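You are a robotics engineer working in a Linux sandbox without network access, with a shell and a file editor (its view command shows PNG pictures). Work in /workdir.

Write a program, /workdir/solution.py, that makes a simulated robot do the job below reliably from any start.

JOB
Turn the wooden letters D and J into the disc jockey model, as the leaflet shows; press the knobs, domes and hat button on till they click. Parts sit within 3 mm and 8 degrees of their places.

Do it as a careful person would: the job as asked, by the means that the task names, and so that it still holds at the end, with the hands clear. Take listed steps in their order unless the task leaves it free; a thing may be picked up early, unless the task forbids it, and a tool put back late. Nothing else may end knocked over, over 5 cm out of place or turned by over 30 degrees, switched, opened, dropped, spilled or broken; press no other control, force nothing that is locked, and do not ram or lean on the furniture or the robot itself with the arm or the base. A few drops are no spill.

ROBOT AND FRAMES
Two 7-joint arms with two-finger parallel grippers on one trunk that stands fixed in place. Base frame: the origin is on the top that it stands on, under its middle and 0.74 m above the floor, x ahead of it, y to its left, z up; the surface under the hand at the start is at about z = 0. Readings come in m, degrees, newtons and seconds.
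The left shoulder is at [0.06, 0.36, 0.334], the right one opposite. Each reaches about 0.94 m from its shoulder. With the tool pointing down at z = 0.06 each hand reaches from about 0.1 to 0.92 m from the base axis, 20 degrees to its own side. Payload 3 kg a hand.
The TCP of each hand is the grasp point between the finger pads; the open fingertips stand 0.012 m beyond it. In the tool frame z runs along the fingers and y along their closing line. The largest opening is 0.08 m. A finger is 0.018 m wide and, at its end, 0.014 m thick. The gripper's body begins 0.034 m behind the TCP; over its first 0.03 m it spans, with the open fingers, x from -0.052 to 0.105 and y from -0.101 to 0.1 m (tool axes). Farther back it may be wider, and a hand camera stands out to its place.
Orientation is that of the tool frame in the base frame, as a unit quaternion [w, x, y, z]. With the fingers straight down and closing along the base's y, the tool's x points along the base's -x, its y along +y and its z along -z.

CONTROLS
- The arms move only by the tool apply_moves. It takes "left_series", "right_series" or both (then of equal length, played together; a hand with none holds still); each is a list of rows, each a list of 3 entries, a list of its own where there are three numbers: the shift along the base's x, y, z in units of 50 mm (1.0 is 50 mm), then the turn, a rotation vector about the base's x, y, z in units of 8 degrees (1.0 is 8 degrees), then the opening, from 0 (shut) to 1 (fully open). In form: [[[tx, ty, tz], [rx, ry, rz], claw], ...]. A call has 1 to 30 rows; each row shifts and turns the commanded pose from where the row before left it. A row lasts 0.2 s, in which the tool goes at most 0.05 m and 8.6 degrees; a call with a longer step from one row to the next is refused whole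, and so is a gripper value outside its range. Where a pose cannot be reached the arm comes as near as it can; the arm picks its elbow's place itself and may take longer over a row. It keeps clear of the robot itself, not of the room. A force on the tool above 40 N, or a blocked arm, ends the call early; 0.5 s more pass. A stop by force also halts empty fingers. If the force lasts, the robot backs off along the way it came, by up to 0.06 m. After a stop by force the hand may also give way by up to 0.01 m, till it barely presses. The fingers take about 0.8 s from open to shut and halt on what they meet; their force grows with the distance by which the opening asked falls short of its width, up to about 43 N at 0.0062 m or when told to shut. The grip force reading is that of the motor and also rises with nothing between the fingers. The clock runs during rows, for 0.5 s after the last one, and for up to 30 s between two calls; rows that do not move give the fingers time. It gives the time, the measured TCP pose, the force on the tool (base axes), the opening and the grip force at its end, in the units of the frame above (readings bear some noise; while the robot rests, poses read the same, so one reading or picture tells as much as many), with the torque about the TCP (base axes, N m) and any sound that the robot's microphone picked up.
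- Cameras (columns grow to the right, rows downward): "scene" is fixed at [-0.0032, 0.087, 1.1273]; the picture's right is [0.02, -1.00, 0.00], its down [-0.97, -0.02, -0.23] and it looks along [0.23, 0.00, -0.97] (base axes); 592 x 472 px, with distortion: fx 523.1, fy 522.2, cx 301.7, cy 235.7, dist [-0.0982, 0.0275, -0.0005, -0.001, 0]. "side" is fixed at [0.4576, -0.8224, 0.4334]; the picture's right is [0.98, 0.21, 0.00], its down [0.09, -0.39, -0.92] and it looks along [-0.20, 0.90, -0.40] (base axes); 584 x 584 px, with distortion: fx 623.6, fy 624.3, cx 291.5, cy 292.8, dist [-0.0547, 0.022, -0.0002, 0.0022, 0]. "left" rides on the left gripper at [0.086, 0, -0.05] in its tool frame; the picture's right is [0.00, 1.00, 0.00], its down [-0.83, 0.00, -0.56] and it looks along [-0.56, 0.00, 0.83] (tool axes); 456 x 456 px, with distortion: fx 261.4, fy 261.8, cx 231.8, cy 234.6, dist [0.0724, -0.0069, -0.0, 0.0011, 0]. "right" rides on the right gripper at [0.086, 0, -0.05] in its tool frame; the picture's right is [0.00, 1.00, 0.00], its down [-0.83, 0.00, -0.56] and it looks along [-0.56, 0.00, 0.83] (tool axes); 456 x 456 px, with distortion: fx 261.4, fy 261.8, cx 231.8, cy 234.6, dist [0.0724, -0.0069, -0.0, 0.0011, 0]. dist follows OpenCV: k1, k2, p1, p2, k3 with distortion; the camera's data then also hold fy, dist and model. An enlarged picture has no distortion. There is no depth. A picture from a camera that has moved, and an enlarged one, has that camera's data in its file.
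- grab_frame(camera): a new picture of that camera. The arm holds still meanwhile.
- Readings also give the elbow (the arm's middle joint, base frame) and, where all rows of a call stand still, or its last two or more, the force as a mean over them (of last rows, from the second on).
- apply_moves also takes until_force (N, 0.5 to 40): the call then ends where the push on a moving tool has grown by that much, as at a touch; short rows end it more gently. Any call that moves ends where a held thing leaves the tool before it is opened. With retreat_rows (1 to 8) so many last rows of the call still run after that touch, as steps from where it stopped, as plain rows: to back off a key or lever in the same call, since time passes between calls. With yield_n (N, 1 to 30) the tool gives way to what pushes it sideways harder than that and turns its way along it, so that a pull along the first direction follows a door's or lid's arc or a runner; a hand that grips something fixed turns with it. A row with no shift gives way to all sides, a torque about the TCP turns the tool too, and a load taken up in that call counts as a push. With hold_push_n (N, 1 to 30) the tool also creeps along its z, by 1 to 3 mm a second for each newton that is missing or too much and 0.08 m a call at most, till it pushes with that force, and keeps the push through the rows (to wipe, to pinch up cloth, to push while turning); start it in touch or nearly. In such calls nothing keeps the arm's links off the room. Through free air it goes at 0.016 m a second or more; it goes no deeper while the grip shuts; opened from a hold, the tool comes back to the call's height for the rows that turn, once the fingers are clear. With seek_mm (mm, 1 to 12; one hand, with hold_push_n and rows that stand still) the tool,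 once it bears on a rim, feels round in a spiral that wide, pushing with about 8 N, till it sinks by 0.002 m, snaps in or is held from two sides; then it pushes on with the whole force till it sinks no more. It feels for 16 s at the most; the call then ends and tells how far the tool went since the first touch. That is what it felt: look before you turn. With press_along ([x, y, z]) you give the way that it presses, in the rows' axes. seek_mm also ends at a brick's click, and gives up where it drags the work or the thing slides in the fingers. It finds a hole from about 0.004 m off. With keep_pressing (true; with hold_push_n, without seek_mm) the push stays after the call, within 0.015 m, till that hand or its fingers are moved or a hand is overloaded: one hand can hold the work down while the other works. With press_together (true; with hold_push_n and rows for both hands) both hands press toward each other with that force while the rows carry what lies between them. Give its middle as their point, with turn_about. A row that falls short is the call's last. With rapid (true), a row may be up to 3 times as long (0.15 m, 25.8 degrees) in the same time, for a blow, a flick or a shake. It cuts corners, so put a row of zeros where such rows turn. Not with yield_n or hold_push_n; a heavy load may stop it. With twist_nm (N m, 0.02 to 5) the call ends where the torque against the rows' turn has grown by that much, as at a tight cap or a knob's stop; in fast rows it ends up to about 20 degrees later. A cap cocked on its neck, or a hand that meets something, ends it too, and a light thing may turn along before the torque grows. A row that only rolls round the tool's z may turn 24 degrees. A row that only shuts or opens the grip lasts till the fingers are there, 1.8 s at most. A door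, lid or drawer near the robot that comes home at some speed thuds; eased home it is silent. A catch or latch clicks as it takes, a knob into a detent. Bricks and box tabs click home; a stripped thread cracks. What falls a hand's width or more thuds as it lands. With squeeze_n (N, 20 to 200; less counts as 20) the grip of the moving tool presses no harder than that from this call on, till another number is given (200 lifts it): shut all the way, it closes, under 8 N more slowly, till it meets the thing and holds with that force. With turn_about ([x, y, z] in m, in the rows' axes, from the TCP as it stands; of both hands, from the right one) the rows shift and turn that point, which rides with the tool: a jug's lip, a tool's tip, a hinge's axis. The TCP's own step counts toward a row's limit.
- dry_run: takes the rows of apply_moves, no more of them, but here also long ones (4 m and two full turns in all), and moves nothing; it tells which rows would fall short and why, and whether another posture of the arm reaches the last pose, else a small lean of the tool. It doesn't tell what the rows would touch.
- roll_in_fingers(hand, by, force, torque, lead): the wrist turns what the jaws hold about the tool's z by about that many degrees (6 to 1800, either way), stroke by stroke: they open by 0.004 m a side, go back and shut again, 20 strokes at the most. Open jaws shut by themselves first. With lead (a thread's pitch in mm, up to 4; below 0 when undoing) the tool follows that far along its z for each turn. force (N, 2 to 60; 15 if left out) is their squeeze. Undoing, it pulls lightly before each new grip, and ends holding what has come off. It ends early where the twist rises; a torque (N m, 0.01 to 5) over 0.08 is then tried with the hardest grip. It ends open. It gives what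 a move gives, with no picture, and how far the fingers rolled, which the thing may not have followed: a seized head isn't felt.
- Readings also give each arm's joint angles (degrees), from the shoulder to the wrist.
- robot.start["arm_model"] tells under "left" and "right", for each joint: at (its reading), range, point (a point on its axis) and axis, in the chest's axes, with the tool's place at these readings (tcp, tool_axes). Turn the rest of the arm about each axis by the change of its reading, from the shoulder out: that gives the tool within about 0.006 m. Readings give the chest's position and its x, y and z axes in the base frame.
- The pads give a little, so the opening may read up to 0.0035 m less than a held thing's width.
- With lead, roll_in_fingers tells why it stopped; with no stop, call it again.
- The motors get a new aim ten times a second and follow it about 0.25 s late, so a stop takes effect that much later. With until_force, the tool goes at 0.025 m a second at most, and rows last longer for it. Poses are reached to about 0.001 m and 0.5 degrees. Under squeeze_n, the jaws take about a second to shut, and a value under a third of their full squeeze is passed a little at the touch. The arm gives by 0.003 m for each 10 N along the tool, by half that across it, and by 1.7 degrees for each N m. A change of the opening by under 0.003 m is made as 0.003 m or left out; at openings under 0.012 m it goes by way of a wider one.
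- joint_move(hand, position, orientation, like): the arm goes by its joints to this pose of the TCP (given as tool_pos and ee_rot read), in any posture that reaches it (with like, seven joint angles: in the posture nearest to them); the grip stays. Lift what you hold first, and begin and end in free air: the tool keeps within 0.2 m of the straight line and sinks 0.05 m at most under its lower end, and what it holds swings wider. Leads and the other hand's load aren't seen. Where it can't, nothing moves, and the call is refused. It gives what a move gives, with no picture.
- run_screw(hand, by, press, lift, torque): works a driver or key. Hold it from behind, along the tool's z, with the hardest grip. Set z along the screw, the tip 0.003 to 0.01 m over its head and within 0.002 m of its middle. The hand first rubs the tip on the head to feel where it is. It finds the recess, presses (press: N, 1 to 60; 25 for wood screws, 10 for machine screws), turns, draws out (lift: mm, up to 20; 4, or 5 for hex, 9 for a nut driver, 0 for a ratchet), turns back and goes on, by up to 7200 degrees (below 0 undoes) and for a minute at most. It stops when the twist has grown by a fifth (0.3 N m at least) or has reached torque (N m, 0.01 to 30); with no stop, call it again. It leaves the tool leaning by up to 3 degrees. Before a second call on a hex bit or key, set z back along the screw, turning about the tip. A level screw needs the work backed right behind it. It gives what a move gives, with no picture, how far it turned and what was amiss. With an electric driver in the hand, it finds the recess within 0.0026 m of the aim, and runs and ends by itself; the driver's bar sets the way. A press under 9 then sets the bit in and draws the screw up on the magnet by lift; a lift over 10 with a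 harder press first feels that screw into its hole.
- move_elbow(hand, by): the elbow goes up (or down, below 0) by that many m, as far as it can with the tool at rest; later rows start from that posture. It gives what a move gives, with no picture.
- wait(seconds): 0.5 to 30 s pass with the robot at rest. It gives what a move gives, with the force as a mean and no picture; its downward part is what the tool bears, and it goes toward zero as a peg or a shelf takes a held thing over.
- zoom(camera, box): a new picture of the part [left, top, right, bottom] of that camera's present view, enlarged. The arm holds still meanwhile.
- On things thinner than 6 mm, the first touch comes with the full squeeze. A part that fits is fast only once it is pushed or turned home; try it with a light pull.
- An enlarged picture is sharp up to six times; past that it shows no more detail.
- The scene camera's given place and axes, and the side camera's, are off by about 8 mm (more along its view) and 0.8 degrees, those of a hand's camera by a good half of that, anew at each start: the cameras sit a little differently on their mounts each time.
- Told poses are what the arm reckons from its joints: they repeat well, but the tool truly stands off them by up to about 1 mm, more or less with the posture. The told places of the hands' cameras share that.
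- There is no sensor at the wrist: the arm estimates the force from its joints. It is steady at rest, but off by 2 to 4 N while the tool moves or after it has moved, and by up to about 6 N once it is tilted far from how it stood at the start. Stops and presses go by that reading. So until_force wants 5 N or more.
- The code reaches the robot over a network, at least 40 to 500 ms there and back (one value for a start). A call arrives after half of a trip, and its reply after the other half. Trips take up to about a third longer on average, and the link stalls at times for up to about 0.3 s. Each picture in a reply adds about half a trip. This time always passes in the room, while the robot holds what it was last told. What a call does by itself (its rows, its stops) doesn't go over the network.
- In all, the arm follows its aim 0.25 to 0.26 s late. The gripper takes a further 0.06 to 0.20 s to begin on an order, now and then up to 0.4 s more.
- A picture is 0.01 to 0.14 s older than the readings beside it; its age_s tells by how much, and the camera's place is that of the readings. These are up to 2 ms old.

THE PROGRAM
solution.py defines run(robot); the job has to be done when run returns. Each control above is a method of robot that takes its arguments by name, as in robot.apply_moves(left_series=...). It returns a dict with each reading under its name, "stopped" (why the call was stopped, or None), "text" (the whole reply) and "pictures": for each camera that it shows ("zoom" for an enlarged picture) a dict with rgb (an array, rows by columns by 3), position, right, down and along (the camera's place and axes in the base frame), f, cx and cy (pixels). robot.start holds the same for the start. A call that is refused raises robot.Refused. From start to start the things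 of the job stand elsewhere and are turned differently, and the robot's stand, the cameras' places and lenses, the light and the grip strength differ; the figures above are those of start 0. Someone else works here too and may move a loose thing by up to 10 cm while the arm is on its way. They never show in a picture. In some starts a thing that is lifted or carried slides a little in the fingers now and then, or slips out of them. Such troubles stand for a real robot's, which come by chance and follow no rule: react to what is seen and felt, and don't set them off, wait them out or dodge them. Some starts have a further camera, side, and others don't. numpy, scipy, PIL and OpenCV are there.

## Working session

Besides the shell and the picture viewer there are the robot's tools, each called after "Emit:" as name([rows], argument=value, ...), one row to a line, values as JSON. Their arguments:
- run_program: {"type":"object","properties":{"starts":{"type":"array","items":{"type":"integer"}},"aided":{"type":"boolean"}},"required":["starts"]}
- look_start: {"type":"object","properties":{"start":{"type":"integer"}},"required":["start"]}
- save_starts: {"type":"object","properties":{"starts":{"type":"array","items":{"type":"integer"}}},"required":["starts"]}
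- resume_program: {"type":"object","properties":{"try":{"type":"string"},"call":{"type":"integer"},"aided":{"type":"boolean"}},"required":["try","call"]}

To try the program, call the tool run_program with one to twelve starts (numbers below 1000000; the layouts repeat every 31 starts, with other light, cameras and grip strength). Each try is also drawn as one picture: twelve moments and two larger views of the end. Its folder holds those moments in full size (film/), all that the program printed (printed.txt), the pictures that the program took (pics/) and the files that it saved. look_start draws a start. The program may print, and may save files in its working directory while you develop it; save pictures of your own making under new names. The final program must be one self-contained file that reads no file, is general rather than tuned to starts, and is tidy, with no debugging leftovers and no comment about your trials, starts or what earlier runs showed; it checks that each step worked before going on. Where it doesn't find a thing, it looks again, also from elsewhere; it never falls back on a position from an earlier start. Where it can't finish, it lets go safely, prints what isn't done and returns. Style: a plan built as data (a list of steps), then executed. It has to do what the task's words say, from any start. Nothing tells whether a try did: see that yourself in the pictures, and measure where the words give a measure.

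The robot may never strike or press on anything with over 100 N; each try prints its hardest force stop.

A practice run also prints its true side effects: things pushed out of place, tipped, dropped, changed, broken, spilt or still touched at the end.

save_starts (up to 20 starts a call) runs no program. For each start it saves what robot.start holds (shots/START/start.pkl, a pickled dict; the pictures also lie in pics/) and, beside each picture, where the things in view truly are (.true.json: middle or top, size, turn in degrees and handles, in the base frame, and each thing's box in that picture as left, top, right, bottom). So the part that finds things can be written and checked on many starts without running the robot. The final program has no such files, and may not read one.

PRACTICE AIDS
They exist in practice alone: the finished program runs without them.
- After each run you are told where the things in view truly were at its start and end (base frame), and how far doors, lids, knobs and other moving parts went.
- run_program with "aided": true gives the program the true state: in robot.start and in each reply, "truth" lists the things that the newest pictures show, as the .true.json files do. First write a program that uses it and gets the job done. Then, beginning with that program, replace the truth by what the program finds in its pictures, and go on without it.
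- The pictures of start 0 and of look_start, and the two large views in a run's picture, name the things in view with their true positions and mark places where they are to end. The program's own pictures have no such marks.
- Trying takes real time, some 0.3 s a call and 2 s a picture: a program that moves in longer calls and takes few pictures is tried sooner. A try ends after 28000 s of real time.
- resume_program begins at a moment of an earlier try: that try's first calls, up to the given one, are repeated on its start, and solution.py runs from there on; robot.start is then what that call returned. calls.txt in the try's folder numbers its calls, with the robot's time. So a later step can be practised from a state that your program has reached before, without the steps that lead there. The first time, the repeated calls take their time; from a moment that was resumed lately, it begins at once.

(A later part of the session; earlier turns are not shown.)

```bash
cd /workdir; cat src/35_space.py src/60_hand.py
```

```text
# ----------------------------------------------------------------------------
# Free space and routes through it
# ----------------------------------------------------------------------------

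MAX_OPENING = 0.08
TRAVEL_HEIGHT = 0.095  # above any loose part, wherever it may have been put
# Boxes (low, high) in the tool frame; those of a finger count y from its pad outward.
HAND_BOXES = np.array([
    [(-0.02, -0.102, -0.055), (0.02, 0.102, -0.0335)], [(-0.032, -0.104, -0.105), (0.032, 0.104, -0.055)],
    [(0.074, -0.014, -0.08), (0.113, 0.014, -0.046)], [(0.03, -0.007, -0.095), (0.08, 0.007, -0.055)],
    [(-0.053, -0.018, -0.086), (-0.02, 0.018, -0.0435)]])
FINGER_BOXES = np.array([
    [(-0.009, 0, -0.006), (0.009, 0.0145, 0.012)], [(-0.0098, 0, -0.02), (0.0098, 0.0215, -0.006)],
    [(-0.0105, 0, -0.034), (0.0105, 0.0265, -0.02)]])
CORNERS = np.array(list(itertools.product((0, 1), repeat=3)))


def box_corners(boxes):
    return (boxes[:, :1] + CORNERS * (boxes[:, 1:] - boxes[:, :1])).reshape(-1, 3)


HAND_BLOCKS, FINGER_BLOCKS = (Kind(painted('white', *(box_corners(box[None]) / MM for box in boxes)))
                              for boxes in (HAND_BOXES, FINGER_BOXES))


def finger_balls(opening):
    return np.array([(0, s * (opening / 2 + y), z, r) for s in (1, -1)
                     for y, z, r in ((0.007, 0.003, 0.013), (0.013, -0.02, 0.016))])


def load_balls(load):
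    cloud = load.cloud
    cells = cloud[np.unique(np.round(cloud / 0.016), axis=0, return_index=True)[1]]
    return np.c_[cells, np.full(len(cells), 0.012)]


def hand_bodies(pose, opening):
    return [Body(HAND_BLOCKS, pose)] + finger_bodies(FINGER_BLOCKS, pose, opening)


def finger_bodies(kind, pose, opening):
    return [Body(kind, pose @ frame(turn(2, angle)) @ frame(pos=opening / 2 * Y)) for angle in (0, np.pi)]


def hand_distances(points, pose, opening):
    """The least distance from points to the fingers, and to the rest of the hand, exact up to a centimetre."""
    x, y, z = pose[:3, :3].T.astype(np.float32) @ points.T - (pose[:3, 3] @ pose[:3, :3]).astype(np.float32)[:, None]
    y = np.abs(y)
    by_finger = (np.abs(x) < 0.02) & (z < 0.022) & (z > -0.044) & (y < opening / 2 + 0.036)
    by_hand = (z < -0.023) & (z > -0.115) & (x > -0.063) & (x < 0.123) & (y < 0.114)
    return [box_distance(np.c_[x[near], y[near] - inset, z[near]][:, None], boxes[:, 0], boxes[:, 1]).min(initial=0.01)
            for near, inset, boxes in ((by_finger, opening / 2, FINGER_BOXES), (by_hand, 0, HAND_BOXES))]


class Space:
    """What one arm has to keep clear of: bodies, loose points, the table, two walls and the other arm's balls."""

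    def __init__(self, bodies, points, corner, other_balls):
        self.bodies, self.corner, self.other_balls = bodies, corner[:2], other_balls
        self.points = np.vstack([points] + [body.cloud for body in bodies]).astype(np.float32)

    @cached_property
    def tree(self):
        return cKDTree(self.points)

    def bounds_gap(self, points):
        return np.minimum(points[..., 2], (self.corner - points[..., :2]).min(-1))

    def arm_gaps(self, chain, q, extra=None):
        """Gaps of the arm to the room and to the robot; extra balls on the tool bring the hand into the first."""
        links = chain.links(q)
        centres, riders = chain.balls(links), finger_balls(0.04) if extra is None else extra
        balls = np.concatenate([centres, carry(links[:, 8], riders[:, :3])], 1)
        radii = np.r_[BALL_RADIUS, riders[:, 3]]
        i, j = np.nonzero(np.c_[SELF_PAIRS, np.repeat(BALL_LINK[:, None] <= 4, len(riders), 1)])
        own = (norm(balls[:, i] - balls[:, j]) - (BALL_RADIUS + BERTH)[i] - radii[j]).min(-1)
        moving = np.r_[~ON_SHOULDER, np.ones(len(riders), bool)]
        other = self.other_balls
        square = ((balls[:, moving] ** 2).sum(-1)[..., None] + (other[:, :3] ** 2).sum(-1)
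                  - 2 * balls[:, moving] @ other[:, :3].T)
        own = np.minimum(own, (np.sqrt(np.maximum(square, 0)) - other[:, 3] - radii[moving, None]).min((1, 2)))
        if extra is None:
            moving &= np.r_[~ON_HAND, np.zeros(len(riders), bool)]
        near = np.minimum(self.tree.query(balls[:, moving], distance_upper_bound=0.11)[0], self.bounds_gap(balls[:, moving]))
        return (near - radii[moving]).min(-1), own

    def clear_above(self, pose, extra):
        """The pose raised until the hand, with extra balls on it, is in free air."""
        balls, lifts = np.vstack([BALLS[BALL_LINK == 8, 1:], extra]), np.arange(0, 0.2, 0.01)
        centres = carry(pose, balls[:, :3]) + lifts[:, None, None] * UP
        gaps = np.minimum(self.tree.query(centres, distance_upper_bound=0.08)[0], centres[..., 2] - TRAVEL_HEIGHT + 0.015)
        return shifted(pose, lifts[np.argmax(np.minimum((gaps - balls[:, 3]).min(1), 0.015))] * UP)

    def hand_gaps(self, pose, opening):
        """The gaps of the fingers and of the hand's body to the surroundings, exact up to a centimetre."""
        tips = box_corners(FINGER_BOXES) + Y * opening / 2
        tips, hand = carry(pose, np.vstack([tips, tips * [1, -1, 1]])), carry(pose, box_corners(HAND_BOXES))
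        gaps = np.minimum([self.bounds_gap(tips).min(), self.bounds_gap(hand).min()],
                          hand_distances(self.points, pose, opening))
        for body in self.bodies:
            if body.shape.radius > 0.06:
                gaps[0] = min(gaps[0], body.shape.depth(carry(inverse(body.pose), tips)).min())
        return gaps


def travel_of(a, b):
    """Roughly how far, in metres, the arm's far end sweeps between two postures."""
    return np.abs(a - b) @ [0.6, 0.6, 0.45, 0.45, 0.25, 0.25, 0.12]


def find_route(chain, space, start, goal, extra, rng):
    """Postures to pass from start to goal, straight in the joints from each to the next, or None."""
    def lowest(q):
        hand = np.vstack([BALLS[ON_HAND, 1:], extra])
        return (carry(chain.tool(q), hand[:, :3])[..., 2] - hand[:, 3]).min(-1)

    ends = np.array([start, goal])
    end_places = chain.tool(ends)[:, :3, 3]
    end_gaps, end_own = space.arm_gaps(chain, ends, extra)
    end_gaps, least_own = np.minimum(end_gaps, 0.012) - 0.003, min(0.015, end_own.min() - 0.002)
    least_height = min(TRAVEL_HEIGHT, lowest(ends).min()) - 0.01

    def free_share(a, b):
        q = np.linspace(a, b, int(travel_of(a, b) / 0.03) + 3)
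        places = chain.tool(q)[:, :3, 3]
        need = np.minimum(0.03, (end_gaps + 0.15 * norm(places[:, None] - end_places)).min(1))
        room, own = space.arm_gaps(chain, q, extra)
        blocked = np.nonzero((room < need) | (own < least_own) | (lowest(q) < least_height))[0]
        return 1.0 if not len(blocked) else max(0, blocked[0] - 1) / len(q)

    def free(a, b):
        return free_share(a, b) == 1

    def raised():
        for height in (0.05, 0.1, 0.17, 0.25):
            lifted, fine = chain.follow(ends, shifted(chain.tool(ends), height * UP))
            middle = ends.mean(0, keepdims=True)
            middle, middle_fine = chain.follow(middle, shifted(chain.tool(middle), height * UP))
            for vias, usable in ((middle, middle_fine[0]), (lifted[:1], fine[0]), (lifted[1:], fine[1]),
                                 (lifted, fine.all())):
                path = [start, *vias, goal]
                if usable and all(free(a, b) for a, b in zip(path, path[1:])):
                    return path

    def grown():
        trees = [[[start]], [[goal]]]
        for attempt in range(400):
            aim = ends[0] + rng.random() * (ends[1] - ends[0]) if attempt % 3 else chain.rest
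            aim = np.clip(aim + rng.normal(0, 0.3 + attempt / 300, 7), chain.low + 0.05, chain.high - 0.05)
            tips = {}
            for side in (attempt % 2, 1 - attempt % 2):
                branch = min(trees[side], key=lambda b: travel_of(b[-1], aim))
                share = free_share(branch[-1], aim)
                if share == 0:
                    break
                aim = branch[-1] + share * (aim - branch[-1])
                tips[side] = branch + [aim]
                trees[side].append(tips[side])
                if len(tips) == 2 and share == 1:
                    return tips[0] + tips[1][-2::-1]

    path = [start, goal] if free(start, goal) else raised() or grown()
    if path is None:
        return None
    short, i = [start], 0
    while i < len(path) - 1:
        i = next((j for j in range(len(path) - 1, i + 1, -1) if free(path[i], path[j])), i + 1)
        short.append(path[i])
    return [q for a, b in zip(short, short[1:]) for q in gentle_legs(chain, a, b)]


def gentle_legs(chain, a, b):
    """Splits a joint move until the tool neither swings wide of the straight line nor dips."""
    places = chain.tool(np.linspace(a, b, 11))[:, :3, 3]
    if (norm(places - np.linspace(places[0], places[-1], 11)).max() < 0.12
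            and places[:, 2].min() > min(places[0, 2], places[-1, 2]) - 0.03):
        return [b]
    return gentle_legs(chain, a, (a + b) / 2) + gentle_legs(chain, (a + b) / 2, b)


# ----------------------------------------------------------------------------
# A hand with its arm and its camera
# ----------------------------------------------------------------------------

ROW_TIME, ROW_SHIFT, ROW_TURN, MAX_ROWS = 0.2, 0.05, 8 * DEG, 30
TOOL_DOWN = np.diag([-1.0, 1.0, -1.0])
GUARD_FORCE = 10
PAD_GIVE = 0.0042


class Setback(Exception):
    """Something didn't go as planned; the step may be tried again."""


class NoWay(Setback):
    """A setback that casts no doubt on where things are."""


class Hand:
    def __init__(self, cell, side):
        start = cell.robot.start
        self.cell, self.side = cell, side
        self.chain = Chain(side, start)
        self.camera = Camera()
        self.optics = start['pictures'][side]
        self.asked_opening = start[f'{side}_gripper_width']
        self.load = None     # the part between the fingers as last seen, with its pose in the tool frame
        self.gripped = None  # the same as it was gripped, or as it came to rest after a slide
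        self.load_width, self.load_in_doubt = 0.0, False
        self.misfits = 0     # how often the load was pushed at its peg
        self.parked = self.calibrated = False
        self.lane = None     # the lane that was entered last
        self.trail = []      # the poses by which the hand gets back into free air, the last one first
        self.shunned = []    # tool poses at which something went wrong
        self.offsets = []
        self.drift = np.eye(4)  # from the tool's pose as read to its pose as the last picture gives it

    def reading(self, name):
        return np.array(self.cell.reply[f'{self.side}_{name}'], float)

    @property
    def other(self):
        return next(hand for hand in self.cell.hands if hand is not self)

    @property
    def q(self):
        return self.chain.from_reading(self.reading('joint angles'))

    @property
    def pose(self):
        return self.told_pose @ self.drift

    @property
    def told_pose(self):
        return frame(Rotation.from_quat(np.roll(self.reading('ee_rot'), -1)).as_matrix(), self.reading('tool_pos'))

    @property
    def opening(self):
        return float(self.reading('gripper_width'))

    def balls(self, q=None):
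        return np.c_[self.chain.balls(self.chain.links(self.q if q is None else q)), BALL_RADIUS]

    def riding_balls(self):
        """Balls in the tool frame round the fingers and what they hold."""
        return np.vstack([finger_balls(self.opening)] + ([load_balls(self.load)] if self.load else []))

    def fingers(self, pose):
        return finger_bodies(FINGER, pose, self.opening)

    # -- seeing

    def snap(self, box):
        """An enlarged picture, placed in the same frame as the arm's own readings."""
        picture = dict(self.cell.call('zoom', camera=self.side, box=[float(b) for b in box])['pictures']['zoom'])
        if len(self.offsets) < 24:
            self.offsets.append(picture['position'] - carry(self.told_pose, CAMERA_MOUNT[:3, 3]))
        picture['position'] = picture['position'] - np.mean(self.offsets, 0)
        view = View(picture, self.camera, balls=np.vstack([self.balls()[BALL_LINK < 5], self.other.balls()]))
        self.drift = inverse(self.told_pose) @ view.tool
        view.riders = self.fingers(view.tool) + self.other.fingers(self.other.pose) + [Body(HAND_BLOCKS, self.other.pose)]
        view.riders += [hand.load.moved(hand.pose) for hand in (self.other, self) if hand.load]
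        return view

    def zoom_on(self, points, margin):
        """A picture of points with a margin round them."""
        local = carry(inverse(self.pose @ CAMERA_MOUNT @ self.camera.correction), points)
        flat = local[:, :2] / np.maximum(local[:, 2:], 0.02)
        flat *= 1 + self.optics['dist'][0] * np.minimum(np.sum(flat ** 2, 1, keepdims=True), 2)
        size = min(self.optics['rgb'].shape[:2])
        pixels = np.clip(flat * self.optics['f'] + [self.optics['cx'], self.optics['cy']], 0, size)
        half = np.ptp(pixels, axis=0).max() / 2 + margin * self.optics['f'] / max(np.median(local[:, 2]), 0.05)
        half = np.clip(half, size / 12, size / 2)
        middle = np.clip((pixels.min(0) + pixels.max(0)) / 2, half, size - half)
        return self.snap([*(middle - half), *(middle + half)])

    def tiles(self, count):
        step = min(self.optics['rgb'].shape[:2]) / count
        return [self.snap(np.array([i, j, i + 1, j + 1]) * step) for i in range(count) for j in range(count)]

    def calibrate(self):
        """Finds how the camera sits on the hand from the fingers, at two openings."""
        sightings = []
        for opening in (0.02, MAX_OPENING):
            self.grip(opening)
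            for index, finger in enumerate(self.fingers(self.pose)):
                view = self.zoom_on(carry(finger.pose, [[0, 0.007, 0]]), 0.023)
                sightings.append((view, self.fingers(view.tool)))
                view.riders = []
        fits = []
        for depth in (0, -9 * MM, 9 * MM):
            self.camera.correction = frame(pos=depth * Z)
            for reaches in ((9, 6, 4, 2.5), (3, 1.5, 0.8, 0.4, 0.4)):
                fit = fit_edges(sightings, prior=spread(0.05, 0.01), reaches=reaches, wobble=0.05, blur=0.25, learn=True)
                self.camera.correction = fit.lesson[0]
            fits.append(fit)
        fit = max(fits, key=lambda fit: fit.share)
        self.camera.correction, self.camera.covariance = fit.lesson[0], fit.lesson[1] * 2
        whites = []
        for view, fingers in sightings:
            pixels = np.argwhere(np.ones(view.size // 8)) * 8
            for finger in fingers:
                _, normals, colours = trace_body(finger, view.eye, view.rays(pixels))
                facing = (colours == WHITE) & (normals @ finger.pose[:3, :3].T @ view.tool[:3, 0] > 0.7)
                whites.append(view.raw[tuple(pixels[facing].T[::-1])] + 1.0)
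        whites = np.vstack(whites)
        self.camera.gain = np.float32(np.median(whites.mean(1, keepdims=True) / whites, 0).clip(0.85, 1.18))
        self.calibrated = True

    # -- moving

    def rows(self, shift, rotation, count):
        claw = float(np.clip(self.asked_opening / MAX_OPENING, 0, 1))
        return [[(shift / count / ROW_SHIFT).tolist(), (rotation / count / ROW_TURN).tolist(), claw]] * count

    def command(self, name, **arguments):
        """Moves the arm, and notices if its load has gone."""
        self.parked, self.cell.active = False, self
        reply = self.cell.call(name, **arguments)
        if self.load and self.opening < self.load_width - PAD_GIVE:
            self.load = None
            raise Setback(f'a part has slipped out of the {self.side} hand')
        return reply

    def play(self, rows, **options):
        return self.command('apply_moves', **{f'{self.side}_series': rows}, **options)

    def grip(self, opening):
        self.asked_opening = min(opening, MAX_OPENING)
        return self.play(self.rows(np.zeros(3), np.zeros(3), 1))

    def glide(self, goal, speed=0.15, **options):
        """Moves the tool straight to a pose; gives the reason if the move was stopped."""
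        shift, rotation = steps_between(self.pose, goal)
        count = max(1, int(np.ceil(max(norm(shift) / (speed * ROW_TIME), norm(rotation) / (0.8 * ROW_TURN)))))
        rows = self.rows(shift, rotation, count)
        for first in range(0, count, MAX_ROWS):
            stopped = self.play(rows[first:first + MAX_ROWS], **options)['stopped']
            if stopped:
                return stopped

    def creep(self, goal):
        """Moves slowly along a lane, where nothing should be in the way."""
        self.trail.append(self.pose)
        if self.glide(goal, 0.025, until_force=GUARD_FORCE) or gap(self.pose, goal)[0] > 3 * MM:
            raise Setback(f'the {self.side} hand met something')

    def back_out(self):
        """Follows the trail into free air, gently at first."""
        stops = 0
        while self.trail and stops < 4:
            goal = self.trail[-1]
            distance = gap(self.pose, goal)[0]
            if distance > 15 * MM and (stops or len(self.trail) > 1):
                self.glide(between(self.pose, goal, 6 * MM / distance), 0.015)
            if self.glide(goal, 0.06 / (1 + stops)):
                stops += 1
            else:
                self.trail.pop()

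    def can_follow(self, space, way):
        rows = [self.rows(*steps_between(a, b), 1)[0] for a, b in zip([self.pose] + way, way)]
        trial = self.cell.call('dry_run', **{f'{self.side}_series': rows})
        cost = follow_ways(self.chain, space, self.q[None], [way], 0.003)[1][0]
        if cost > 0.3 or 'every row is in reach' not in trial['text']: say('   dry', trial['text'], cost, self.q.round(2))  #D
        return np.isfinite(cost) and 'every row is in reach' in trial['text']

    def enter(self, lane):
        """Goes to the entry of a lane, in a posture from which the arm can follow it."""
        self.other.park()
        self.lane, self.cell.active = lane, self
        space, tried = self.cell.space(self), []
        for q in lane.postures:
            if len(tried) < 5 and all(travel_of(q, other) > 0.12 for other in tried):
                tried.append(q)
                inward = [*lane.ways[0][::-1], lane.pose, *lane.ways[1]]
                if self.travel(space, q) and self.can_follow(space, inward):
                    return
        raise NoWay(f'the {self.side} arm finds no way there')

    def postures(self, space, poses, costs, extra, samples=24):
        """Postures clear of everything that reach any of the poses, with the pose's index, the best first."""
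        q, valid = self.chain.solve(poses, samples)
        which, q = np.nonzero(valid)[0], q[valid]
        order = np.argsort(np.asarray(costs)[which] + self.chain.awkwardness(q) + 0.3 * travel_of(q, self.q))[:3000]
        for batch in np.array_split(order, len(order) // 100 + 1):
            if len(batch):
                room, own = space.arm_gaps(self.chain, q[batch], extra)
                yield from ((q[i], which[i]) for i in batch[(room > 0.015) & (own > 0.018)])

    def travel(self, space, goal):
        """Goes to a posture through free air; tells whether it got there."""
        route = find_route(self.chain, space, self.q, goal, self.riding_balls(), self.cell.rng)
        for q in route or ():
            pose = self.chain.tool(q)
            try:
                reply = self.command('joint_move', hand=self.side, position=pose[:3, 3].tolist(),
                                     orientation=np.roll(Rotation.from_matrix(pose[:3, :3]).as_quat(), 1).tolist(),
                                     like=self.chain.to_reading(q))
            except self.cell.robot.Refused:
                return False
            if reply['stopped']:
                raise Setback(f'the {self.side} arm was stopped on its way: {reply["stopped"]}')
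            if travel_of(self.q, q) > 0.45:
                return False
        return route is not None

    def go_to_any(self, poses, costs):
        """Goes to the best of several tool poses; gives its index, or None."""
        space, tried = self.cell.space(self), []
        for q, index in self.postures(space, poses, costs, self.riding_balls()):
            if all(travel_of(q, other) > 0.15 for other in tried):
                if self.travel(space, q):
                    return index
                tried.append(q)
                if len(tried) == 6:
                    break

    def rest_postures(self):
        """Folded high over the shoulder, the most outward first."""
        outward = 1 if self.side == 'left' else -1
        return np.array([[outward * yaw * DEG, -0.75, 0, -2.25, 0, 1.6, roll * DEG]
                         for yaw in range(75, -16, -15) for roll in (0, 90, -90)])

    def rest_posture(self):
        cell = self.cell
        space = Space(cell.mounts + cell.furniture, cell.cloth, cell.corner - cell.doubt, np.array([[9.0, 0, 0, 0]]))
        q = self.rest_postures()
        return q[np.argmax(np.minimum(space.arm_gaps(self.chain, q, self.riding_balls())[0], 0.035))]

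    def park(self):
        if not self.parked:
            goal = self.rest_posture()
            if not any(self.travel(self.cell.space(self), goal) for _ in range(2)):
                poses = shifted(self.chain.tool(goal), self.cell.rng.normal(0, 0.03, (20, 3)))
                if self.go_to_any(poses, np.zeros(len(poses))) is None:
                    raise NoWay(f'the {self.side} arm finds no way to its rest')
            self.parked = True


def camera_poses(point, directions, distances, leans):
    """Tool poses from which the camera sees a point from the given directions, so many degrees off the tool's z."""
    poses, origins = [], []
    for index, direction in enumerate(directions):
        for lean in leans:
            upright_rot = rot_onto(turn(1, -lean * DEG) @ Z, -direction)
            rots = rot_of(np.outer(np.arange(12) * 30 * DEG, direction)) @ upright_rot
            for distance in distances:
                poses.append(frame(rots, point + distance * direction - rots @ CAMERA_MOUNT[:3, 3]))
                origins += [(index, distance)] * 12
    poses, origins = np.concatenate(poses), np.array(origins)
    return poses, origins[:, 0].astype(int), origins[:, 1]
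```

```bash
cd /workdir; cat src/65_reach.py src/75_plan.py
```

```text
# ----------------------------------------------------------------------------
# Choosing grasps, and the lanes along which a hand comes and goes
# ----------------------------------------------------------------------------

SLACK = 0.008     # the fingers open so much wider than the part
STANDOFF = 0.04   # the empty hand comes and goes so far along its fingers
LEAST_GAP = 0.0008
HAND_UNDERSIDE = np.array([[(x, y, z) for x, y, z in (
    (0.108, 0.01 * s, -0.047), (0.016, 0.1 * s, -0.0335), (-0.016, 0.1 * s, -0.0335), (0.029, 0.1 * s, -0.055),
    (-0.029, 0.1 * s, -0.055), (-0.05, 0.015 * s, -0.044))] for s in np.linspace(-1, 1, 21)])
PAD_OFFSETS = np.array([*itertools.product((0, -4, 4), [0], (2, 5, 7, 8.7)), *itertools.product((-6, 6), [0], (7.5, 9))])


@dataclass(eq=False)
class Grasps:
    """Tool poses in a part's frame, with the width that each holds, its cost, and which of them are turned alike."""
    poses: np.ndarray
    widths: np.ndarray
    costs: np.ndarray
    groups: np.ndarray

    @staticmethod
    def single(pose, width):
        return Grasps(pose[None], np.array([width]), np.zeros(1), np.zeros(1, int))


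@lru_cache
def grasps_of(kind):
    """Grasps all round each pinch of a kind in which the pads meet nothing else. Deep, central and near the socket is cheap."""
    found, cloud = [], kind.shape.cloud.astype(np.float32)
    ways = itertools.product(enumerate(kind.pinches), np.arange(24) * 15 * DEG, (0, np.pi))
    for group, ((rank, (axis, width, places)), angle, flip) in enumerate(ways):
        across = unit(np.cross(axis, Z if abs(axis[2]) < 0.99 else X))
        rot = np.c_[across, axis, np.cross(across, axis)] @ turn(1, angle) @ turn(2, flip)
        for place, offset in itertools.product(np.array(places), PAD_OFFSETS):
            pose = frame(rot, (place - rot @ offset) * MM)
            fingers, hand = hand_distances(cloud, pose, width * MM + SLACK)
            if fingers > 1.5 * MM and hand > 2 * MM and hand_distances(cloud, pose, width * MM)[0] > -0.9 * MM:
                cost = 0.04 * rank + 0.012 * offset[0] ** 2 + 0.004 * offset[2] ** 2 + 0.012 * norm(place[:2])
                found.append((pose, width * MM, cost, group))
    return Grasps(*map(np.array, zip(*found)))


def backed(pose, distance=STANDOFF):
    return pose @ frame(pos=-distance * Z)


def stations(start, end, step):
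    """Poses along a straight way, at most a step apart, without its start."""
    count = int(gap(start, end)[0] / step) + 1
    return frame(start[:3, :3], np.linspace(start[:3, 3], end[:3, 3], count + 1)[1:])


def tightness(gaps, least):
    """The cost of gaps at the fingers and at the hand's body; infinite if they are too narrow."""
    if gaps[0] < least or gaps[1] < least + 2 * MM:
        return np.inf
    return 150 * max(0, 3 * MM - gaps[0]) + 80 * max(0, 9 * MM - gaps[1])


def follow_ways(chain, space, q, ways, least=0.01):
    """Where postures end up along each of several ways from one pose, and the cost of close calls and wild swings."""
    ends, room, swing = [], np.full(len(q), np.inf), np.zeros(len(q))
    for way in ways:
        here = q
        for pose in way:
            before, distance = here, gap(chain.tool(here), pose)[0]
            here, fine = chain.follow(here, pose)
            outer, own = space.arm_gaps(chain, here)
            room = np.minimum.reduce([room, outer, own - 0.008, np.where(fine, 0.25 * chain.margin(here), 0)])
            swing = np.maximum(swing, travel_of(before, here) / np.maximum(distance, 0.02))
        ends.append(here)
    return ends, np.where(room > least, 30 * np.maximum(0.025 - room, 0) + 0.2 * np.maximum(swing - 5, 0), np.inf)


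def lane_postures(chain, space, pose, ways):
    """The postures at the far end of the first way from which the arm gets along all, with their costs, the best first."""
    q, valid = chain.solve(pose[None], 24)
    q = q[valid]
    q = q[np.minimum(*space.arm_gaps(chain, q)) > 0.006] if len(q) else q
    if not len(q):
        return q, np.zeros(0)
    ends, costs = follow_ways(chain, space, q, [[pose, *way] for way in ways])
    costs += chain.awkwardness(q)
    order = np.argsort(costs)[:np.isfinite(costs).sum()]
    return ends[0][order], costs[order]


def least_awkwardness(chain, poses):
    solutions = (chain.solve(chunk, 12) for chunk in np.array_split(poses, len(poses) // 400 + 1))
    return np.concatenate([np.where(valid, chain.awkwardness(q), np.inf).min(1) for q, valid in solutions])


@dataclass
class Lane:
    """How a hand gets to a part and away."""
    part: Body
    grasp: np.ndarray      # the tool's pose in the part's frame
    width: float
    ways: list             # tool poses from the part out to the entry, and out to the exit
    space: Space           # what stands close by
    postures: np.ndarray = None  # in which the arm may enter, the best first

    @property
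    def pose(self):
        return self.part.pose @ self.grasp

    def allows(self, pose):
        """Whether the lane still serves for a pose a little off the one that it was made for."""
        distance, angle = gap(pose, self.pose)
        planned, actual = (self.space.hand_gaps(p, self.width + SLACK) for p in (self.pose, pose))
        return distance < 8 * MM and angle < 8 * DEG and np.all(actual > np.minimum(planned - 2 * MM, 0))


class Site:
    """The ways in which one hand can get at a part in any of several poses at one place, to take it or to leave it.

    A table holds the costs by grasp and pose; its entries rise as they are checked, first for the hand, then for the arm.
    """

    def __init__(self, hand, part, part_poses, grasps, placing, least_gap=LEAST_GAP, given_costs=0):
        cell = hand.cell
        self.hand, self.part, self.grasps, self.placing, self.least_gap = hand, part, grasps, placing, least_gap
        self.parts = [Body(part.kind, pose) for pose in part_poses]
        self.space = cell.space(hand, hand.other.rest_posture(), more=self.parts[:1], without=[part])
        self.around = cell.near(self.parts[0].centre, 0.19, without=[part])
        cloth = cell.cloth[cKDTree(self.parts[0].cloud).query(cell.cloth, distance_upper_bound=0.04)[0] > 0.03]
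        self.close = Space(self.around, cloth, self.space.corner, None)
        leans = np.arccos(np.clip(-grasps.poses[:, :3, 2] @ part_poses[:, 2, :3].T, -1, 1))
        costs = given_costs + 0.4 * (leans / (45 * DEG)) ** 2
        rows, columns = np.nonzero(np.isfinite(costs) & (leans < 100 * DEG))
        poses = part_poses[columns] @ grasps.poses[rows]
        hopeful = self.in_the_open(poses, grasps.widths[rows] + SLACK)
        entries, poses = (rows[hopeful], columns[hopeful]), poses[hopeful]
        _, first, family = np.unique(grasps.groups[entries[0]] * len(part_poses) + entries[1],
                                     return_index=True, return_inverse=True)
        self.awkwardness = np.full(costs.shape, np.inf)
        self.awkwardness[entries] = least_awkwardness(hand.chain, poses[first])[family]
        self.costs = costs + self.awkwardness
        self.costs[entries] += cell.rng.normal(0, cell.whim, len(first))[family]
        for pose in hand.shunned:
            distance, angle = gap(poses, pose)
            self.costs[entries] += 2 * np.exp(-(distance / 0.03) ** 2 - (angle / (20 * DEG)) ** 2)
        self.checks_left, self.lanes = np.full(costs.shape, 2), {}

    @property
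    def barred(self):
        """A column that is infinite for the grasps that are of no use here, and zero for the others."""
        return np.where(np.isfinite(self.costs).any(1, keepdims=True), 0, np.inf)

    def in_the_open(self, poses, openings):
        """A quick sieve: the indices of the poses in which the fingers are above their floor and the hand above all else."""
        origin, tops, kept = self.parts[0].centre - 0.3, np.zeros((150, 150)), np.arange(len(poses))

        def cells(points):
            return tuple(np.moveaxis(np.clip((points - origin)[..., :2] / 0.004, 0, 149).astype(int), -1, 0))

        np.maximum.at(tops, cells(self.close.points), self.close.points[:, 2])
        for corner, side in itertools.product(box_corners(FINGER_BOXES[:1])[1::2], (1, -1)):
            tips = carry(poses[kept], corner * [1, side, 1]) + poses[kept, :3, 1] * side * openings[kept, None] / 2
            kept = kept[tips[:, 2] - self.hand.cell.floor_under(tips) > self.least_gap]
        for corners in HAND_UNDERSIDE:
            points = carry(poses[kept], corners)
            kept = kept[np.all(points[..., 2] > tops[cells(points)] + self.least_gap + 2 * MM, -1)]
        return kept

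    def refine(self, entry):
        rise = self.check_arm(entry) if entry in self.lanes else self.check_hand(entry)
        self.costs[entry] += rise
        self.checks_left[entry] -= 1

    def check_hand(self, entry):
        part, grasp, width = self.parts[entry[1]], self.grasps.poses[entry[0]], self.grasps.widths[entry[0]]
        pose, load = part.pose @ grasp, Body(part.kind, inverse(grasp))

        def passage(start, end, opening):
            for station in stations(start, end, 0.018):
                gaps = self.close.hand_gaps(station, opening)
                if opening > width:
                    gaps = np.minimum(gaps, np.add(hand_distances(part.cloud, station, opening), 0.5 * MM))
                yield tightness(gaps, self.least_gap)

        def costs():
            yield from passage(pose, pose, width + SLACK)
            yield from passage(pose, standoff, width + SLACK)
            tops.append(self.close.clear_above(shifted(pose, STANDOFF * UP), np.vstack([finger_balls(width), load_balls(load)])))
            yield from passage(pose, tops[0], width)
            tops.append(self.space.clear_above(standoff, finger_balls(width + SLACK)))
            yield from passage(standoff, tops[1], width + SLACK)

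        standoff, tops, worst = backed(pose), [], 0
        for cost in costs():
            worst = max(worst, cost)
            if np.isinf(worst):
                return worst
        ways = [list(stations(pose, tops[0], 0.06)), [standoff, *stations(standoff, tops[1], 0.06)]]
        self.lanes[entry] = Lane(part, grasp, width, ways if self.placing else ways[::-1], self.close)
        return worst + self.blindness(part, pose, width)

    def blindness(self, part, pose, width):
        """A cost for what the camera would miss, from just above: of the part, or of what lies round its seat."""
        hover = shifted(pose, 0.02 * UP)
        eye, screens = carry(hover, CAMERA_MOUNT[:3, 3]), finger_bodies(FINGER, hover, width)
        points = part.cloud[::len(part.shape.cloud) // 12]
        if self.placing:
            seat = part.pose[:3, 3]
            points = np.vstack([seat + 0.005 * UP + turn(2, np.arange(6) * 60 * DEG) @ (r * X) for r in (0.007, 0.018)])
            screens.append(part.moved(frame(pos=0.02 * UP)))
        return 0.8 * np.mean(nearest_depth(self.around + screens, eye, points - eye) < 0.93)

    def check_arm(self, entry):
        lane = self.lanes[entry]
        lane.postures, costs = lane_postures(self.hand.chain, self.space, lane.pose, lane.ways)
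        if not len(costs):
            self.costs[self.grasps.groups == self.grasps.groups[entry[0]], entry[1]] += 0.7
        return costs[0] - self.awkwardness[entry] if len(costs) else np.inf


def best_lanes(sites, limit=np.inf, effort=3000, haste=0.1):
    """The cheapest grasp that passes all checks at all sites: its cost and its lane at each.

    Each check that an entry has yet to pass counts against it by a growing haste, so that not all near equals are tried.
    """
    grasp_costs = sites[0].grasps.costs
    rows = np.arange(len(grasp_costs))
    for _ in range(effort):
        rows = rows[grasp_costs[rows] + sum(site.costs[rows].min(1) for site in sites) < limit]
        if not len(rows):
            break
        ranks = [site.costs[rows] + haste * site.checks_left[rows] for site in sites]
        best = np.argmin(grasp_costs[rows] + sum(rank.min(1) for rank in ranks))
        entries = {site: (rows[best], rank[best].argmin()) for site, rank in zip(sites, ranks)}
        site = max(sites, key=lambda site: site.checks_left[entries[site]])
        if not site.checks_left[entries[site]]:
            return (grasp_costs[rows[best]] + sum(site.costs[entries[site]] for site in sites),
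                    [site.lanes[entries[site]] for site in sites])
        site.refine(entries[site])
        haste += 0.002 * np.isfinite(site.costs[entries[site]])
    return np.inf, None


# ----------------------------------------------------------------------------
# The plan, in the leaflet's order
# ----------------------------------------------------------------------------

@dataclass(eq=False)
class Step:
    name: str
    kind: Kind
    seat: tuple          # where its socket's mouth comes to lie, in mm in the stage's frame
    depth: float         # how far the peg reaches into it, in mm
    after: tuple = ()    # the steps that it stands on
    clicks: bool = False

    def body(self, stage):
        return Body(self.kind, stage.pose @ frame(pos=np.array(self.seat) * MM), self)


PLAN = [
    Step('left desk leg', LEG, (-43, -42, 18), 11),
    Step('right desk leg', LEG, (43, -42, 18), 11),
    Step('desk top', DESK, (0, -42, 58), 21, ('left desk leg', 'right desk leg')),
    Step('left record', RECORD, (-43, -42, 68), 11, ('desk top',)),
    Step('right record', RECORD, (43, -42, 68), 11, ('desk top',)),
    Step('mixer', MIXER, (0, -42, 68), 7, ('desk top',)),
    Step('rear knob', KNOB, (0, -29, 82), 7, ('mixer',), clicks=True),
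    Step('front knob', KNOB, (0, -55, 82), 7, ('mixer',), clicks=True),
    Step('trousers', TROUSERS, (0, 24, 18), 10.2),
    Step('shirt', SHIRT, (0, 24, 64), 10, ('trousers',)),
    Step('reaching arm', REACHING_ARM, (-27, 24, 88), 10, ('shirt',)),
    Step('raised arm', RAISED_ARM, (27, 24, 88), 10, ('shirt',)),
    Step('J head', HEAD, (0, 24, 103), 9, ('shirt',)),
    Step('D hat', HAT, (0, 24, 157), 7, ('J head',)),
    Step('headphones', HEADPHONES, (0, 24, 191.6), 15.4, ('D hat',)),
    Step('hat button', BUTTON, (0, 24, 200.3), 7, ('headphones',), clicks=True),
    Step('left speaker', SPEAKER, (-96, 30, 18), 10.2),
    Step('right speaker', SPEAKER, (96, 30, 18), 10.2),
    Step('left dome', DOME, (-96, 30, 80), 8, ('left speaker',), clicks=True),
    Step('right dome', DOME, (96, 30, 80), 8, ('right speaker',), clicks=True),
]
```

```bash
cd /workdir; cat src/70_cell.py
```

```text
# ----------------------------------------------------------------------------
# The robot in its room
# ----------------------------------------------------------------------------

LOOK_DIRECTIONS = np.array([turn(2, azimuth * DEG) @ turn(1, slant * DEG) @ UP for slant, azimuths in (
    (5, [0]), (28, range(0, 360, 45)), (48, range(15, 360, 30))) for azimuth in azimuths])
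CLOTH_HEIGHT = 0.045
IN_PLACE = (2.8 * MM, 7.5 * DEG)


def flattened(part):
    """The part laid exactly on the face on which it lies as near as can be seen; else as it is."""
    ups = part.kind.rests[:, 2, :3] @ part.pose[:3, :3].T
    up = ups[ups[:, 2].argmax()]
    if angle_between(up, UP) * part.shape.radius > 1.2 * MM:
        return part
    return part.moved(nudged(np.eye(4), np.r_[0, 0, 0, vector_of(rot_onto(up, UP))], part.centre))


class Cell:
    """The robot and what it knows of its surroundings."""

    def __init__(self, robot):
        self.robot, self.reply = robot, robot.start
        self.rng = np.random.default_rng(1)
        self.hands = [Hand(self, side) for side in ('left', 'right')]
        self.corner, self.doubt = None, 0.03
        self.mounts = [Body(TRUNK, np.eye(4))] + [Body(FOOT, frame(pos=hand.chain.shoulder * [1, 1, 0]))
                                                  for hand in self.hands]
        self.furniture = []  # the leaflet and the boards
        self.model = []      # the stage and the parts that stand on it
        self.loose = []      # the other parts, as far as they are found
        self.cloth = np.zeros((0, 3))
        self.active = self.hands[0]  # the hand that moved last
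        self.snaps = 0       # how many clicks were heard
        self.clicked = {}    # for each step, whether its part has clicked
        self.attempts, self.patience = Counter(), 0
        self.setbacks = 0    # since a step was last completed
        self.doubts = []     # places that need a new look

    def call(self, name, **arguments):
        reply = getattr(self.robot, name)(**arguments)
        self.reply = {**self.reply, **reply}
        self.snaps += any(line.startswith('heard') and ('snap' in line or 'click' in line)
                          for line in reply['text'].splitlines())
        return reply

    # -- keeping track of the work

    def placed(self, step):
        return next((body for body in self.model if body.step is step), None)

    def done(self, step):
        return bool(self.placed(step)) and (not step.clicks or self.clicked.get(step, False))

    def next_step(self):
        names = {body.step.name for body in self.model[1:]}
        return next((step for step in PLAN if not self.done(step) and names.issuperset(step.after)
                     and self.attempts[step] < self.patience), None)

    def missing(self):
        """The kinds of the parts that are not known to be on the model, on the table or in a hand."""
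        known = self.model[1:] + self.loose + [hand.load for hand in self.hands if hand.load]
        return list((Counter(step.kind for step in PLAN) - Counter(body.kind for body in known)).elements())

    def note_setback(self, look_again):
        self.setbacks += 1
        if self.active.lane:
            self.active.shunned.append(self.active.lane.pose)
        if look_again and self.model:
            self.doubts.append(self.active.pose[:3, 3] * [1, 1, 0])

    def forget_setbacks(self):
        self.setbacks = 0
        for hand in self.hands:
            hand.lane, hand.shunned = None, []

    @property
    def whim(self):
        """How much chance has a say in a choice, so that a new attempt differs from the last."""
        return min(0.1 * self.setbacks, 0.5)

    @property
    def least_share(self):
        """How much of a thing's outline a picture has to show; less once it was looked for again and again."""
        return max(0.66 - 0.05 * self.setbacks, 0.4)

    # -- the lie of things

    @property
    def bodies(self):
        return self.mounts + self.furniture + self.model + self.loose

    def near(self, point, distance=0.2, without=()):
        return [body for body in self.bodies
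                if body not in without and norm(body.centre - point) < body.shape.radius + distance]

    def space(self, hand, other_q=None, more=(), without=()):
        other = hand.other
        pose = other.pose if other_q is None else other.chain.tool(other_q)
        riding = other.riding_balls()
        balls = np.vstack([other.balls(other_q), np.c_[carry(pose, riding[:, :3]), riding[:, 3]]])
        balls[:, 3] += 0.02
        bodies = [body for body in self.bodies if body not in without] + list(more)
        return Space(bodies, self.cloth, self.corner - self.doubt, balls)

    def floor_under(self, points):
        """The height of the table, a board or the stage under each point."""
        floor = np.zeros(points.shape[:-1])
        for body in self.furniture + self.model[:1]:
            corners = body.shape.corners[:8]
            over = box_distance(carry(inverse(body.pose), points)[..., :2], corners.min(0)[:2], corners.max(0)[:2]) < 0
            floor = np.maximum(floor, over * corners[:, 2].max())
        return floor

    def on_table(self, points):
        inward = (self.corner - points)[..., :2]
        return np.all((inward > 0.04) & (inward < TABLE - 0.06), -1)

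    def settled(self, part):
        """The pose of a part as it would lie: flat on a face and on its floor, if it is all but so."""
        pose = part.pose
        if part.kind.turns == ROUND:
            pose = pose @ frame(turn(2, np.arctan2(pose[2, 0], -pose[2, 1])))
        part = flattened(Body(part.kind, pose))
        sinks = np.min(part.cloud[:, 2] - self.floor_under(part.cloud))
        return shifted(part.pose, -sinks * UP) if abs(sinks) < 2.5 * MM else part.pose

    def free_spots(self, part, count=3):
        """Places with a level floor and room round them, where a part can be put down; the best first."""
        spots = np.array(list(itertools.product(np.arange(0.16, self.corner[0] - 0.12, 0.02), np.arange(-0.5, 0.51, 0.02), [0])))
        ring = turn(2, np.arange(12) * 30 * DEG) @ X
        floors = self.floor_under(spots[:, None] + np.vstack([ring * part.shape.radius * share for share in (0.5, 1.2)]))
        spots = (spots + floors[:, :1] * UP)[np.ptp(floors, axis=1) == 0]
        points = np.vstack([self.cloth] + [body.cloud for body in self.bodies if body is not part])
        room = cKDTree(points[points[:, 2] > 0.008, :2]).query(spots[:, :2])[0]
        merit = np.minimum(room, 0.12) - 0.3 * np.abs(spots[:, 0] - 0.38) - 0.08 * np.abs(spots[:, 1])
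        merit = np.where(room > part.shape.radius + 0.02, merit + self.rng.normal(0, 0.1 * self.whim, len(merit)), -np.inf)
        for _ in range(count):
            if np.isfinite(merit.max()):
                yield spots[merit.argmax()]
                merit[norm(spots - spots[merit.argmax()]) < 0.1] = -np.inf

    def move_model(self, motion, pivot):
        for body in self.model:
            body.move(level(motion, pivot))

    def hands_for(self, point):
        """The hands, the better placed first."""
        return sorted(self.hands, key=lambda hand: norm(hand.chain.shoulder - point) + 0.1 * hand.parked + bool(hand.load))

    # -- taking pictures

    def first_look(self):
        views = [View(self.call('zoom', camera=name, box=[0, 0, *picture['rgb'].shape[1::-1]])['pictures']['zoom'],
                      Camera()) for name, picture in self.robot.start['pictures'].items()]
        self.corner = find_corner(views)
        self.furniture = [Body(LEAFLET, frame(pos=self.corner + LEAFLET_FROM_CORNER))]

    def overview(self, hand, eye, target):
        """Pictures of the table from about a given place."""
        offsets = np.array([(0, 0, 0), (-0.06, 0, 0.03), (0, -0.07 * np.sign(eye[1]), 0), (0, 0, 0.08)])
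        options = [camera_poses(target, [unit(eye + offset - target)], [norm(eye + offset - target)], (22, 32))[0]
                   for offset in offsets]
        hand.other.park()
        if hand.go_to_any(np.concatenate(options), np.repeat([0, 0.6, 0.6, 0.8], len(options[0]))) is None:
            return []
        return hand.tiles(2)

    def survey(self):
        views, jitter = [], 0.04 * bool(self.model or self.setbacks)
        middle = self.corner[1] - TABLE[1] / 2
        for hand, side in zip(self.hands, (1, -1)):
            for x, y in ((0.2, 0.16), (0.46, 0.16), (0.5, 0.47), (0.26, 0.5)):
                eye = np.array([x, middle + side * y, 0.42]) + self.rng.uniform(-jitter, jitter, 3)
                views += self.overview(hand, eye, np.array([0.18 + 0.45 * x, eye[1] - 0.02 * side, 0]))
        return views

    def go_look(self, points, earlier, hands=None, without=(), distances=(0.19, 0.25)):
        """Brings a camera to where it sees points from another side than the earlier views; gives its hand, or None."""
        centre = (points.min(0) + points.max(0)) / 2
        others = self.near(centre, without=without)
        samples = points[spread_out(points, 12)] + 0.004 * UP
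        costs = [4 * np.mean(nearest_depth(others, eye, samples - eye) < 0.97) for eye in centre + 0.22 * LOOK_DIRECTIONS]
        for view in earlier:
            closeness = np.minimum(1, (0.25 / norm(view.eye - centre)) ** 2)
            costs += 3 * closeness * np.exp(-(angle_between(LOOK_DIRECTIONS, view.eye - centre) / (45 * DEG)) ** 2)
        poses, which, distance = camera_poses(centre, LOOK_DIRECTIONS, distances, (12, 28))
        high = carry(poses, np.vstack([box_corners(HAND_BOXES), 0.012 * Z + np.outer([1, -1], 0.055 * Y)]))
        high = high[..., 2].min(1) > TRAVEL_HEIGHT
        for hand in hands or self.hands_for(centre):
            hand.other.park()
            if hand.go_to_any(poses[high], (np.array(costs)[which] + 4 * distance)[high]) is not None:
                return hand

    def look(self, points, earlier, count, **options):
        """Up to count close pictures of points."""
        views = []
        for _ in range(count):
            hand = self.go_look(points, earlier + views, **options)
            if hand:
                views.append(hand.zoom_on(points, 0.022))
        return views

    # -- finding things

    def sights(self, views, points, without=()):
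        """The views that show some of the points, read for paints."""
        views = [view for view in views if view.holds(view.project(points)[0]).mean() > 0.25]
        sights = [Sight(view, self.near(points.mean(0), 0.3, without), self.corner) for view in views]
        return [sight for sight in sights if np.mean(sight.labels_at(points) != UNSEEN) > 0.25]

    def learn_from(self, body, views):
        """Improves the mount of each camera that has seen a body from three sides."""
        for hand in self.hands:
            own = [(view, [body]) for view in views if view.camera is hand.camera]
            if len(own) > 2:
                fit = fit_edges(own, self.near(body.centre, without=[body]), spread(3, 5), (2.5, 1.5, 0.8, 0.8),
                                wobble=1.0, blur=0.3, learn=True)
                if fit.share > 0.7:
                    hand.camera.correction, hand.camera.covariance = fit.lesson

    def examine(self, blob, views, keen):
        """The missing part that a blob is, if any; takes further views where it is in doubt."""
        sights = []
        for looks, most_rivalry in ((0, 0.8), (2, 0.9), (2, 0.93), (2, 1)):
            views += self.look(blob.points, [sight.view for sight in sights], looks)
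            sights = self.sights(views, blob.points)
            blobs = find_blobs(sights, np.maximum(blob.points.min(0) - 0.008, [-9, -9, 0]), blob.points.max(0) + 0.008,
                               0.0025)
            blob = next((new for new in blobs if new.colour == blob.colour), None)
            kinds = [kind for kind in dict.fromkeys(self.missing()) if blob and blob.may_be(kind)]
            if not kinds:
                return None
            findings = search(kinds, blob, sights, self.near(blob.centre), self.rng)
            if findings: say('   examine', desc(findings[0].body), 'views %d share %.2f colour %.2f rival %.2f' % (len(sights), findings[0].fit.share, findings[0].colour, rivalry(findings)))  #D
            if findings and findings[0].convincing and len(sights) > 2 and rivalry(findings) <= most_rivalry:
                break
            if not (findings and findings[0].fit.share > 0.55 or keen and most_rivalry < 0.93):
                return None
        if findings[0].plausible:
            self.learn_from(findings[0].body, [sight.view for sight in sights])
            return findings[0].body

    def identify(self, views, middle, reach):
        """Adds the missing parts that lie within reach of a place to the loose ones."""
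        views, top = list(views), max(0.08, max(body.cloud[:, 2].max() for body in self.model) + 0.04)
        low = np.maximum(middle - reach, [0, self.corner[1] - TABLE[1], 0])
        high = np.r_[np.minimum(middle + reach, self.corner)[:2], top]
        blobs = find_blobs([Sight(view, self.bodies, self.corner) for view in views], low, high, 0.004)
        cloths = [blob.points for blob in blobs if blob.volume > 0.0008 and blob.colour < WHITE]
        if cloths and not len(self.cloth):
            self.cloth = cloths[0][cloths[0][:, 2] < CLOTH_HEIGHT]
        supports = cKDTree(np.vstack([body.cloud for body in self.model]))
        blobs = [blob for blob in blobs if blob.points[:, 2].min() < 0.05 or supports.query(blob.points)[0].min() < 0.015]
        blobs.sort(key=lambda blob: (blob.points[:, 2].min() > 0.02, blob.colour))
        for keen, blob in itertools.product((False, True), blobs):
            while any(map(blob.may_be, self.missing())) and (body := self.examine(blob, views, keen)):
                goals = [step.body(self.model[0]) for step in PLAN if step.kind is body.kind and not self.placed(step)]
                goals = [goal for goal in goals if alike(body.kind, body.pose, goal.pose, *IN_PLACE)]
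                self.model += goals
                self.loose += [] if goals else [body]

    @property
    def table_middle(self):
        return self.corner - np.r_[TABLE / 2, 0]

    def find_stage(self, views):
        """Finds the stage, and by its pegs and what stands on them its front."""
        slab_pose = find_slab(views, STAGE, self.table_middle, 0.45, range(0, 180, 2)).pose
        views = [view for view in views if view.holds(view.project(carry(slab_pose, STAGE.shape.cloud))[0]).mean() > 0.2]
        if not views:
            return
        model, options = self.model or [Body(STAGE, np.eye(4))], []
        for half_turn, offset in itertools.product((0, np.pi), 11 * MM * np.array([0 * X, X, -X, Y, -Y])):
            stage = Body(STAGE, slab_pose @ frame(turn(2, half_turn), offset))
            stage = stage.moved(fit_edges([(view, [stage]) for view in views], (), spread((8, 8, 0.3), (0.05, 0.05, 2)),
                                          (9, 6, 3, 1.5), 400, 0.5, 0.3).motion)
            parts = [part.moved(stage.pose @ inverse(model[0].pose)) for part in model[1:]]
            fit = fit_edges([(view, [Body(STAGE_PEGS, stage.pose)] + parts) for view in views], (),
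                            spread((1, 1, 0.3), (0.05, 0.05, 0.3)), (2, 1), 200, 0.5, 0.3)
            options.append((fit.share, [stage] + parts))
        share, model = max(options, key=lambda option: option[0])
        say('   stage', desc(model[0]), 'share %.2f' % share)  #D
        if share > 0.5:
            self.model = model

    def find_furniture(self, views):
        def refined(body, shift, angle, reaches):
            prior = spread((shift, shift, 0.1), (0.01, 0.01, angle))
            return body.moved(fit_edges([(view, [body]) for view in views], (), prior, reaches, 400, 0.5, 0.5).motion)

        self.corner, self.doubt = find_corner(views, self.corner, (0.04, 0.04)), 0.012
        leaflet = refined(Body(LEAFLET, frame(pos=self.corner + LEAFLET_FROM_CORNER)), 15, 3, (20, 12, 6, 3, 2))
        self.find_stage(views)
        left, right = (find_slab(views, BOARD, self.table_middle + side * 0.3 * Y, 0.25, range(-20, 21), self.model)
                       for side in (1, -1))
        self.furniture = [leaflet, refined(left, 4, 1, (4, 3, 2)), Body(PEG_BOARD, refined(right, 4, 1, (4, 3, 2)).pose)]

    # -- looking again

    def verify(self, part, views):
        """Whether a part of the model sits in its place; takes further views where in doubt, and strikes it off if not."""
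        views, others = list(views), self.near(part.centre, without=[part])
        for looks in (0, 2, 2):
            views += self.look(part.cloud, views, looks, without=[part])
            sights = self.sights(views, part.cloud, [part])
            if not sights:
                continue
            turned = look_alikes(part)[2:3] if part.kind.turns == 1 else []
            findings = [weigh(body, sights, others, spread((1.2, 1.2, 3), 4)) for body in [part] + turned]
            best = findings[0]
            say('   verify', part.step.name, diff(part.pose, best.body.pose), 'views %d share %.2f of %.0f colour %.2f rival %.2f' % (len(sights), best.fit.share, best.fit.support[:, 1].sum(), best.colour, rivalry(findings)))  #D
            keep(sights[-1].view, [best.body], others)  #D
            if (best.convincing and best.fit.evidence > 15 and rivalry(findings) < 0.9
                    and alike(part.kind, best.body.pose, part.pose, *IN_PLACE)):
                return True
        if not sights or (best.plausible and rivalry(findings) < 1.1
                          and alike(part.kind, best.body.pose, part.pose, *np.multiply(IN_PLACE, 1.3))):
            return True
        self.model.remove(part)
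        return False

    def model_fit(self, views):
        return fit_edges([(view, self.model) for view in views], self.loose, spread((5, 5, 1), (0.1, 0.1, 2)),
                         (8, 5, 3, 1.5, 0.8), 120, 0.6, 0.2)

    def check_model(self, views):
        """Follows the stage if it was moved, and checks the parts on it from the top down."""
        views = [view for view in views if view.holds(view.project(self.model[0].cloud)[0]).mean() > 0.1]
        fit = self.model_fit(views) if views else None
        if fit is None or fit.support[:, 1].sum() < 300:
            return
        say('   model', diff(self.model[0].pose, fit.motion @ self.model[0].pose), 'share %.2f of %.0f' % (fit.share, fit.support[:, 1].sum()))  #D
        if fit.share > 0.5:
            self.move_model(fit.motion, self.model[0].centre)
        else:
            views = self.look_over(self.model[0].centre, 0.25)
            self.find_stage(views)
        for part in self.model[:0:-1]:
            if not any(part.step.name in other.step.after for other in self.model[1:]):
                self.verify(part, views)

    def check_loose(self, views):
        """Forgets the loose parts that the views don't show where they were."""
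        for part in list(self.loose):
            sights = self.sights(views, part.cloud, [part])
            if len(sights) > 1:
                finding = weigh(part, sights, self.near(part.centre, without=[part]))
                if not (finding.plausible and alike(part.kind, finding.body.pose, part.pose, 4 * MM, 10 * DEG)):
                    say('   forget', desc(part), 'share %.2f colour %.2f' % (finding.fit.share, finding.colour), diff(part.pose, finding.body.pose))  #D
                    self.loose.remove(part)

    def look_over(self, place, reach):
        """Pictures from three sides of all that lies within reach of a place."""
        ring = place * [1, 1, 0] + turn(2, np.arange(12) * 30 * DEG) @ (reach * X) + 0.02 * UP
        return self.look(ring, [], 3, distances=(0.32, 0.38))

    def review(self, place):
        """Looks again at what lies round a place, and further afield if a part has gone."""
        say('review', place.round(3))  #D
        views = self.look_over(place, 0.16)
        if self.model[0].shape.depth(carry(inverse(self.model[0].pose), place[None]))[0] < 0.06:
            self.check_model(views)
        self.check_loose(views)
        self.identify(views, place, 0.2)
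        if self.missing():
            self.review_table()

    def review_table(self):
        say('review table', [KNAME[k] for k in self.missing()])  #D
        views = self.survey()
        self.check_model(views)
        self.check_loose(views)
        self.identify(views, self.table_middle, TABLE[1] / 2)

    def inspect(self):
        """Looks the whole model over, and for any part that has left it."""
        points, count = np.vstack([body.cloud for body in self.model]), len(self.model)
        self.check_model(self.look(points, [], 3, without=self.model, distances=(0.32, 0.38)))
        if len(self.model) < count:
            self.review(self.model[0].centre * [1, 1, 0])
```

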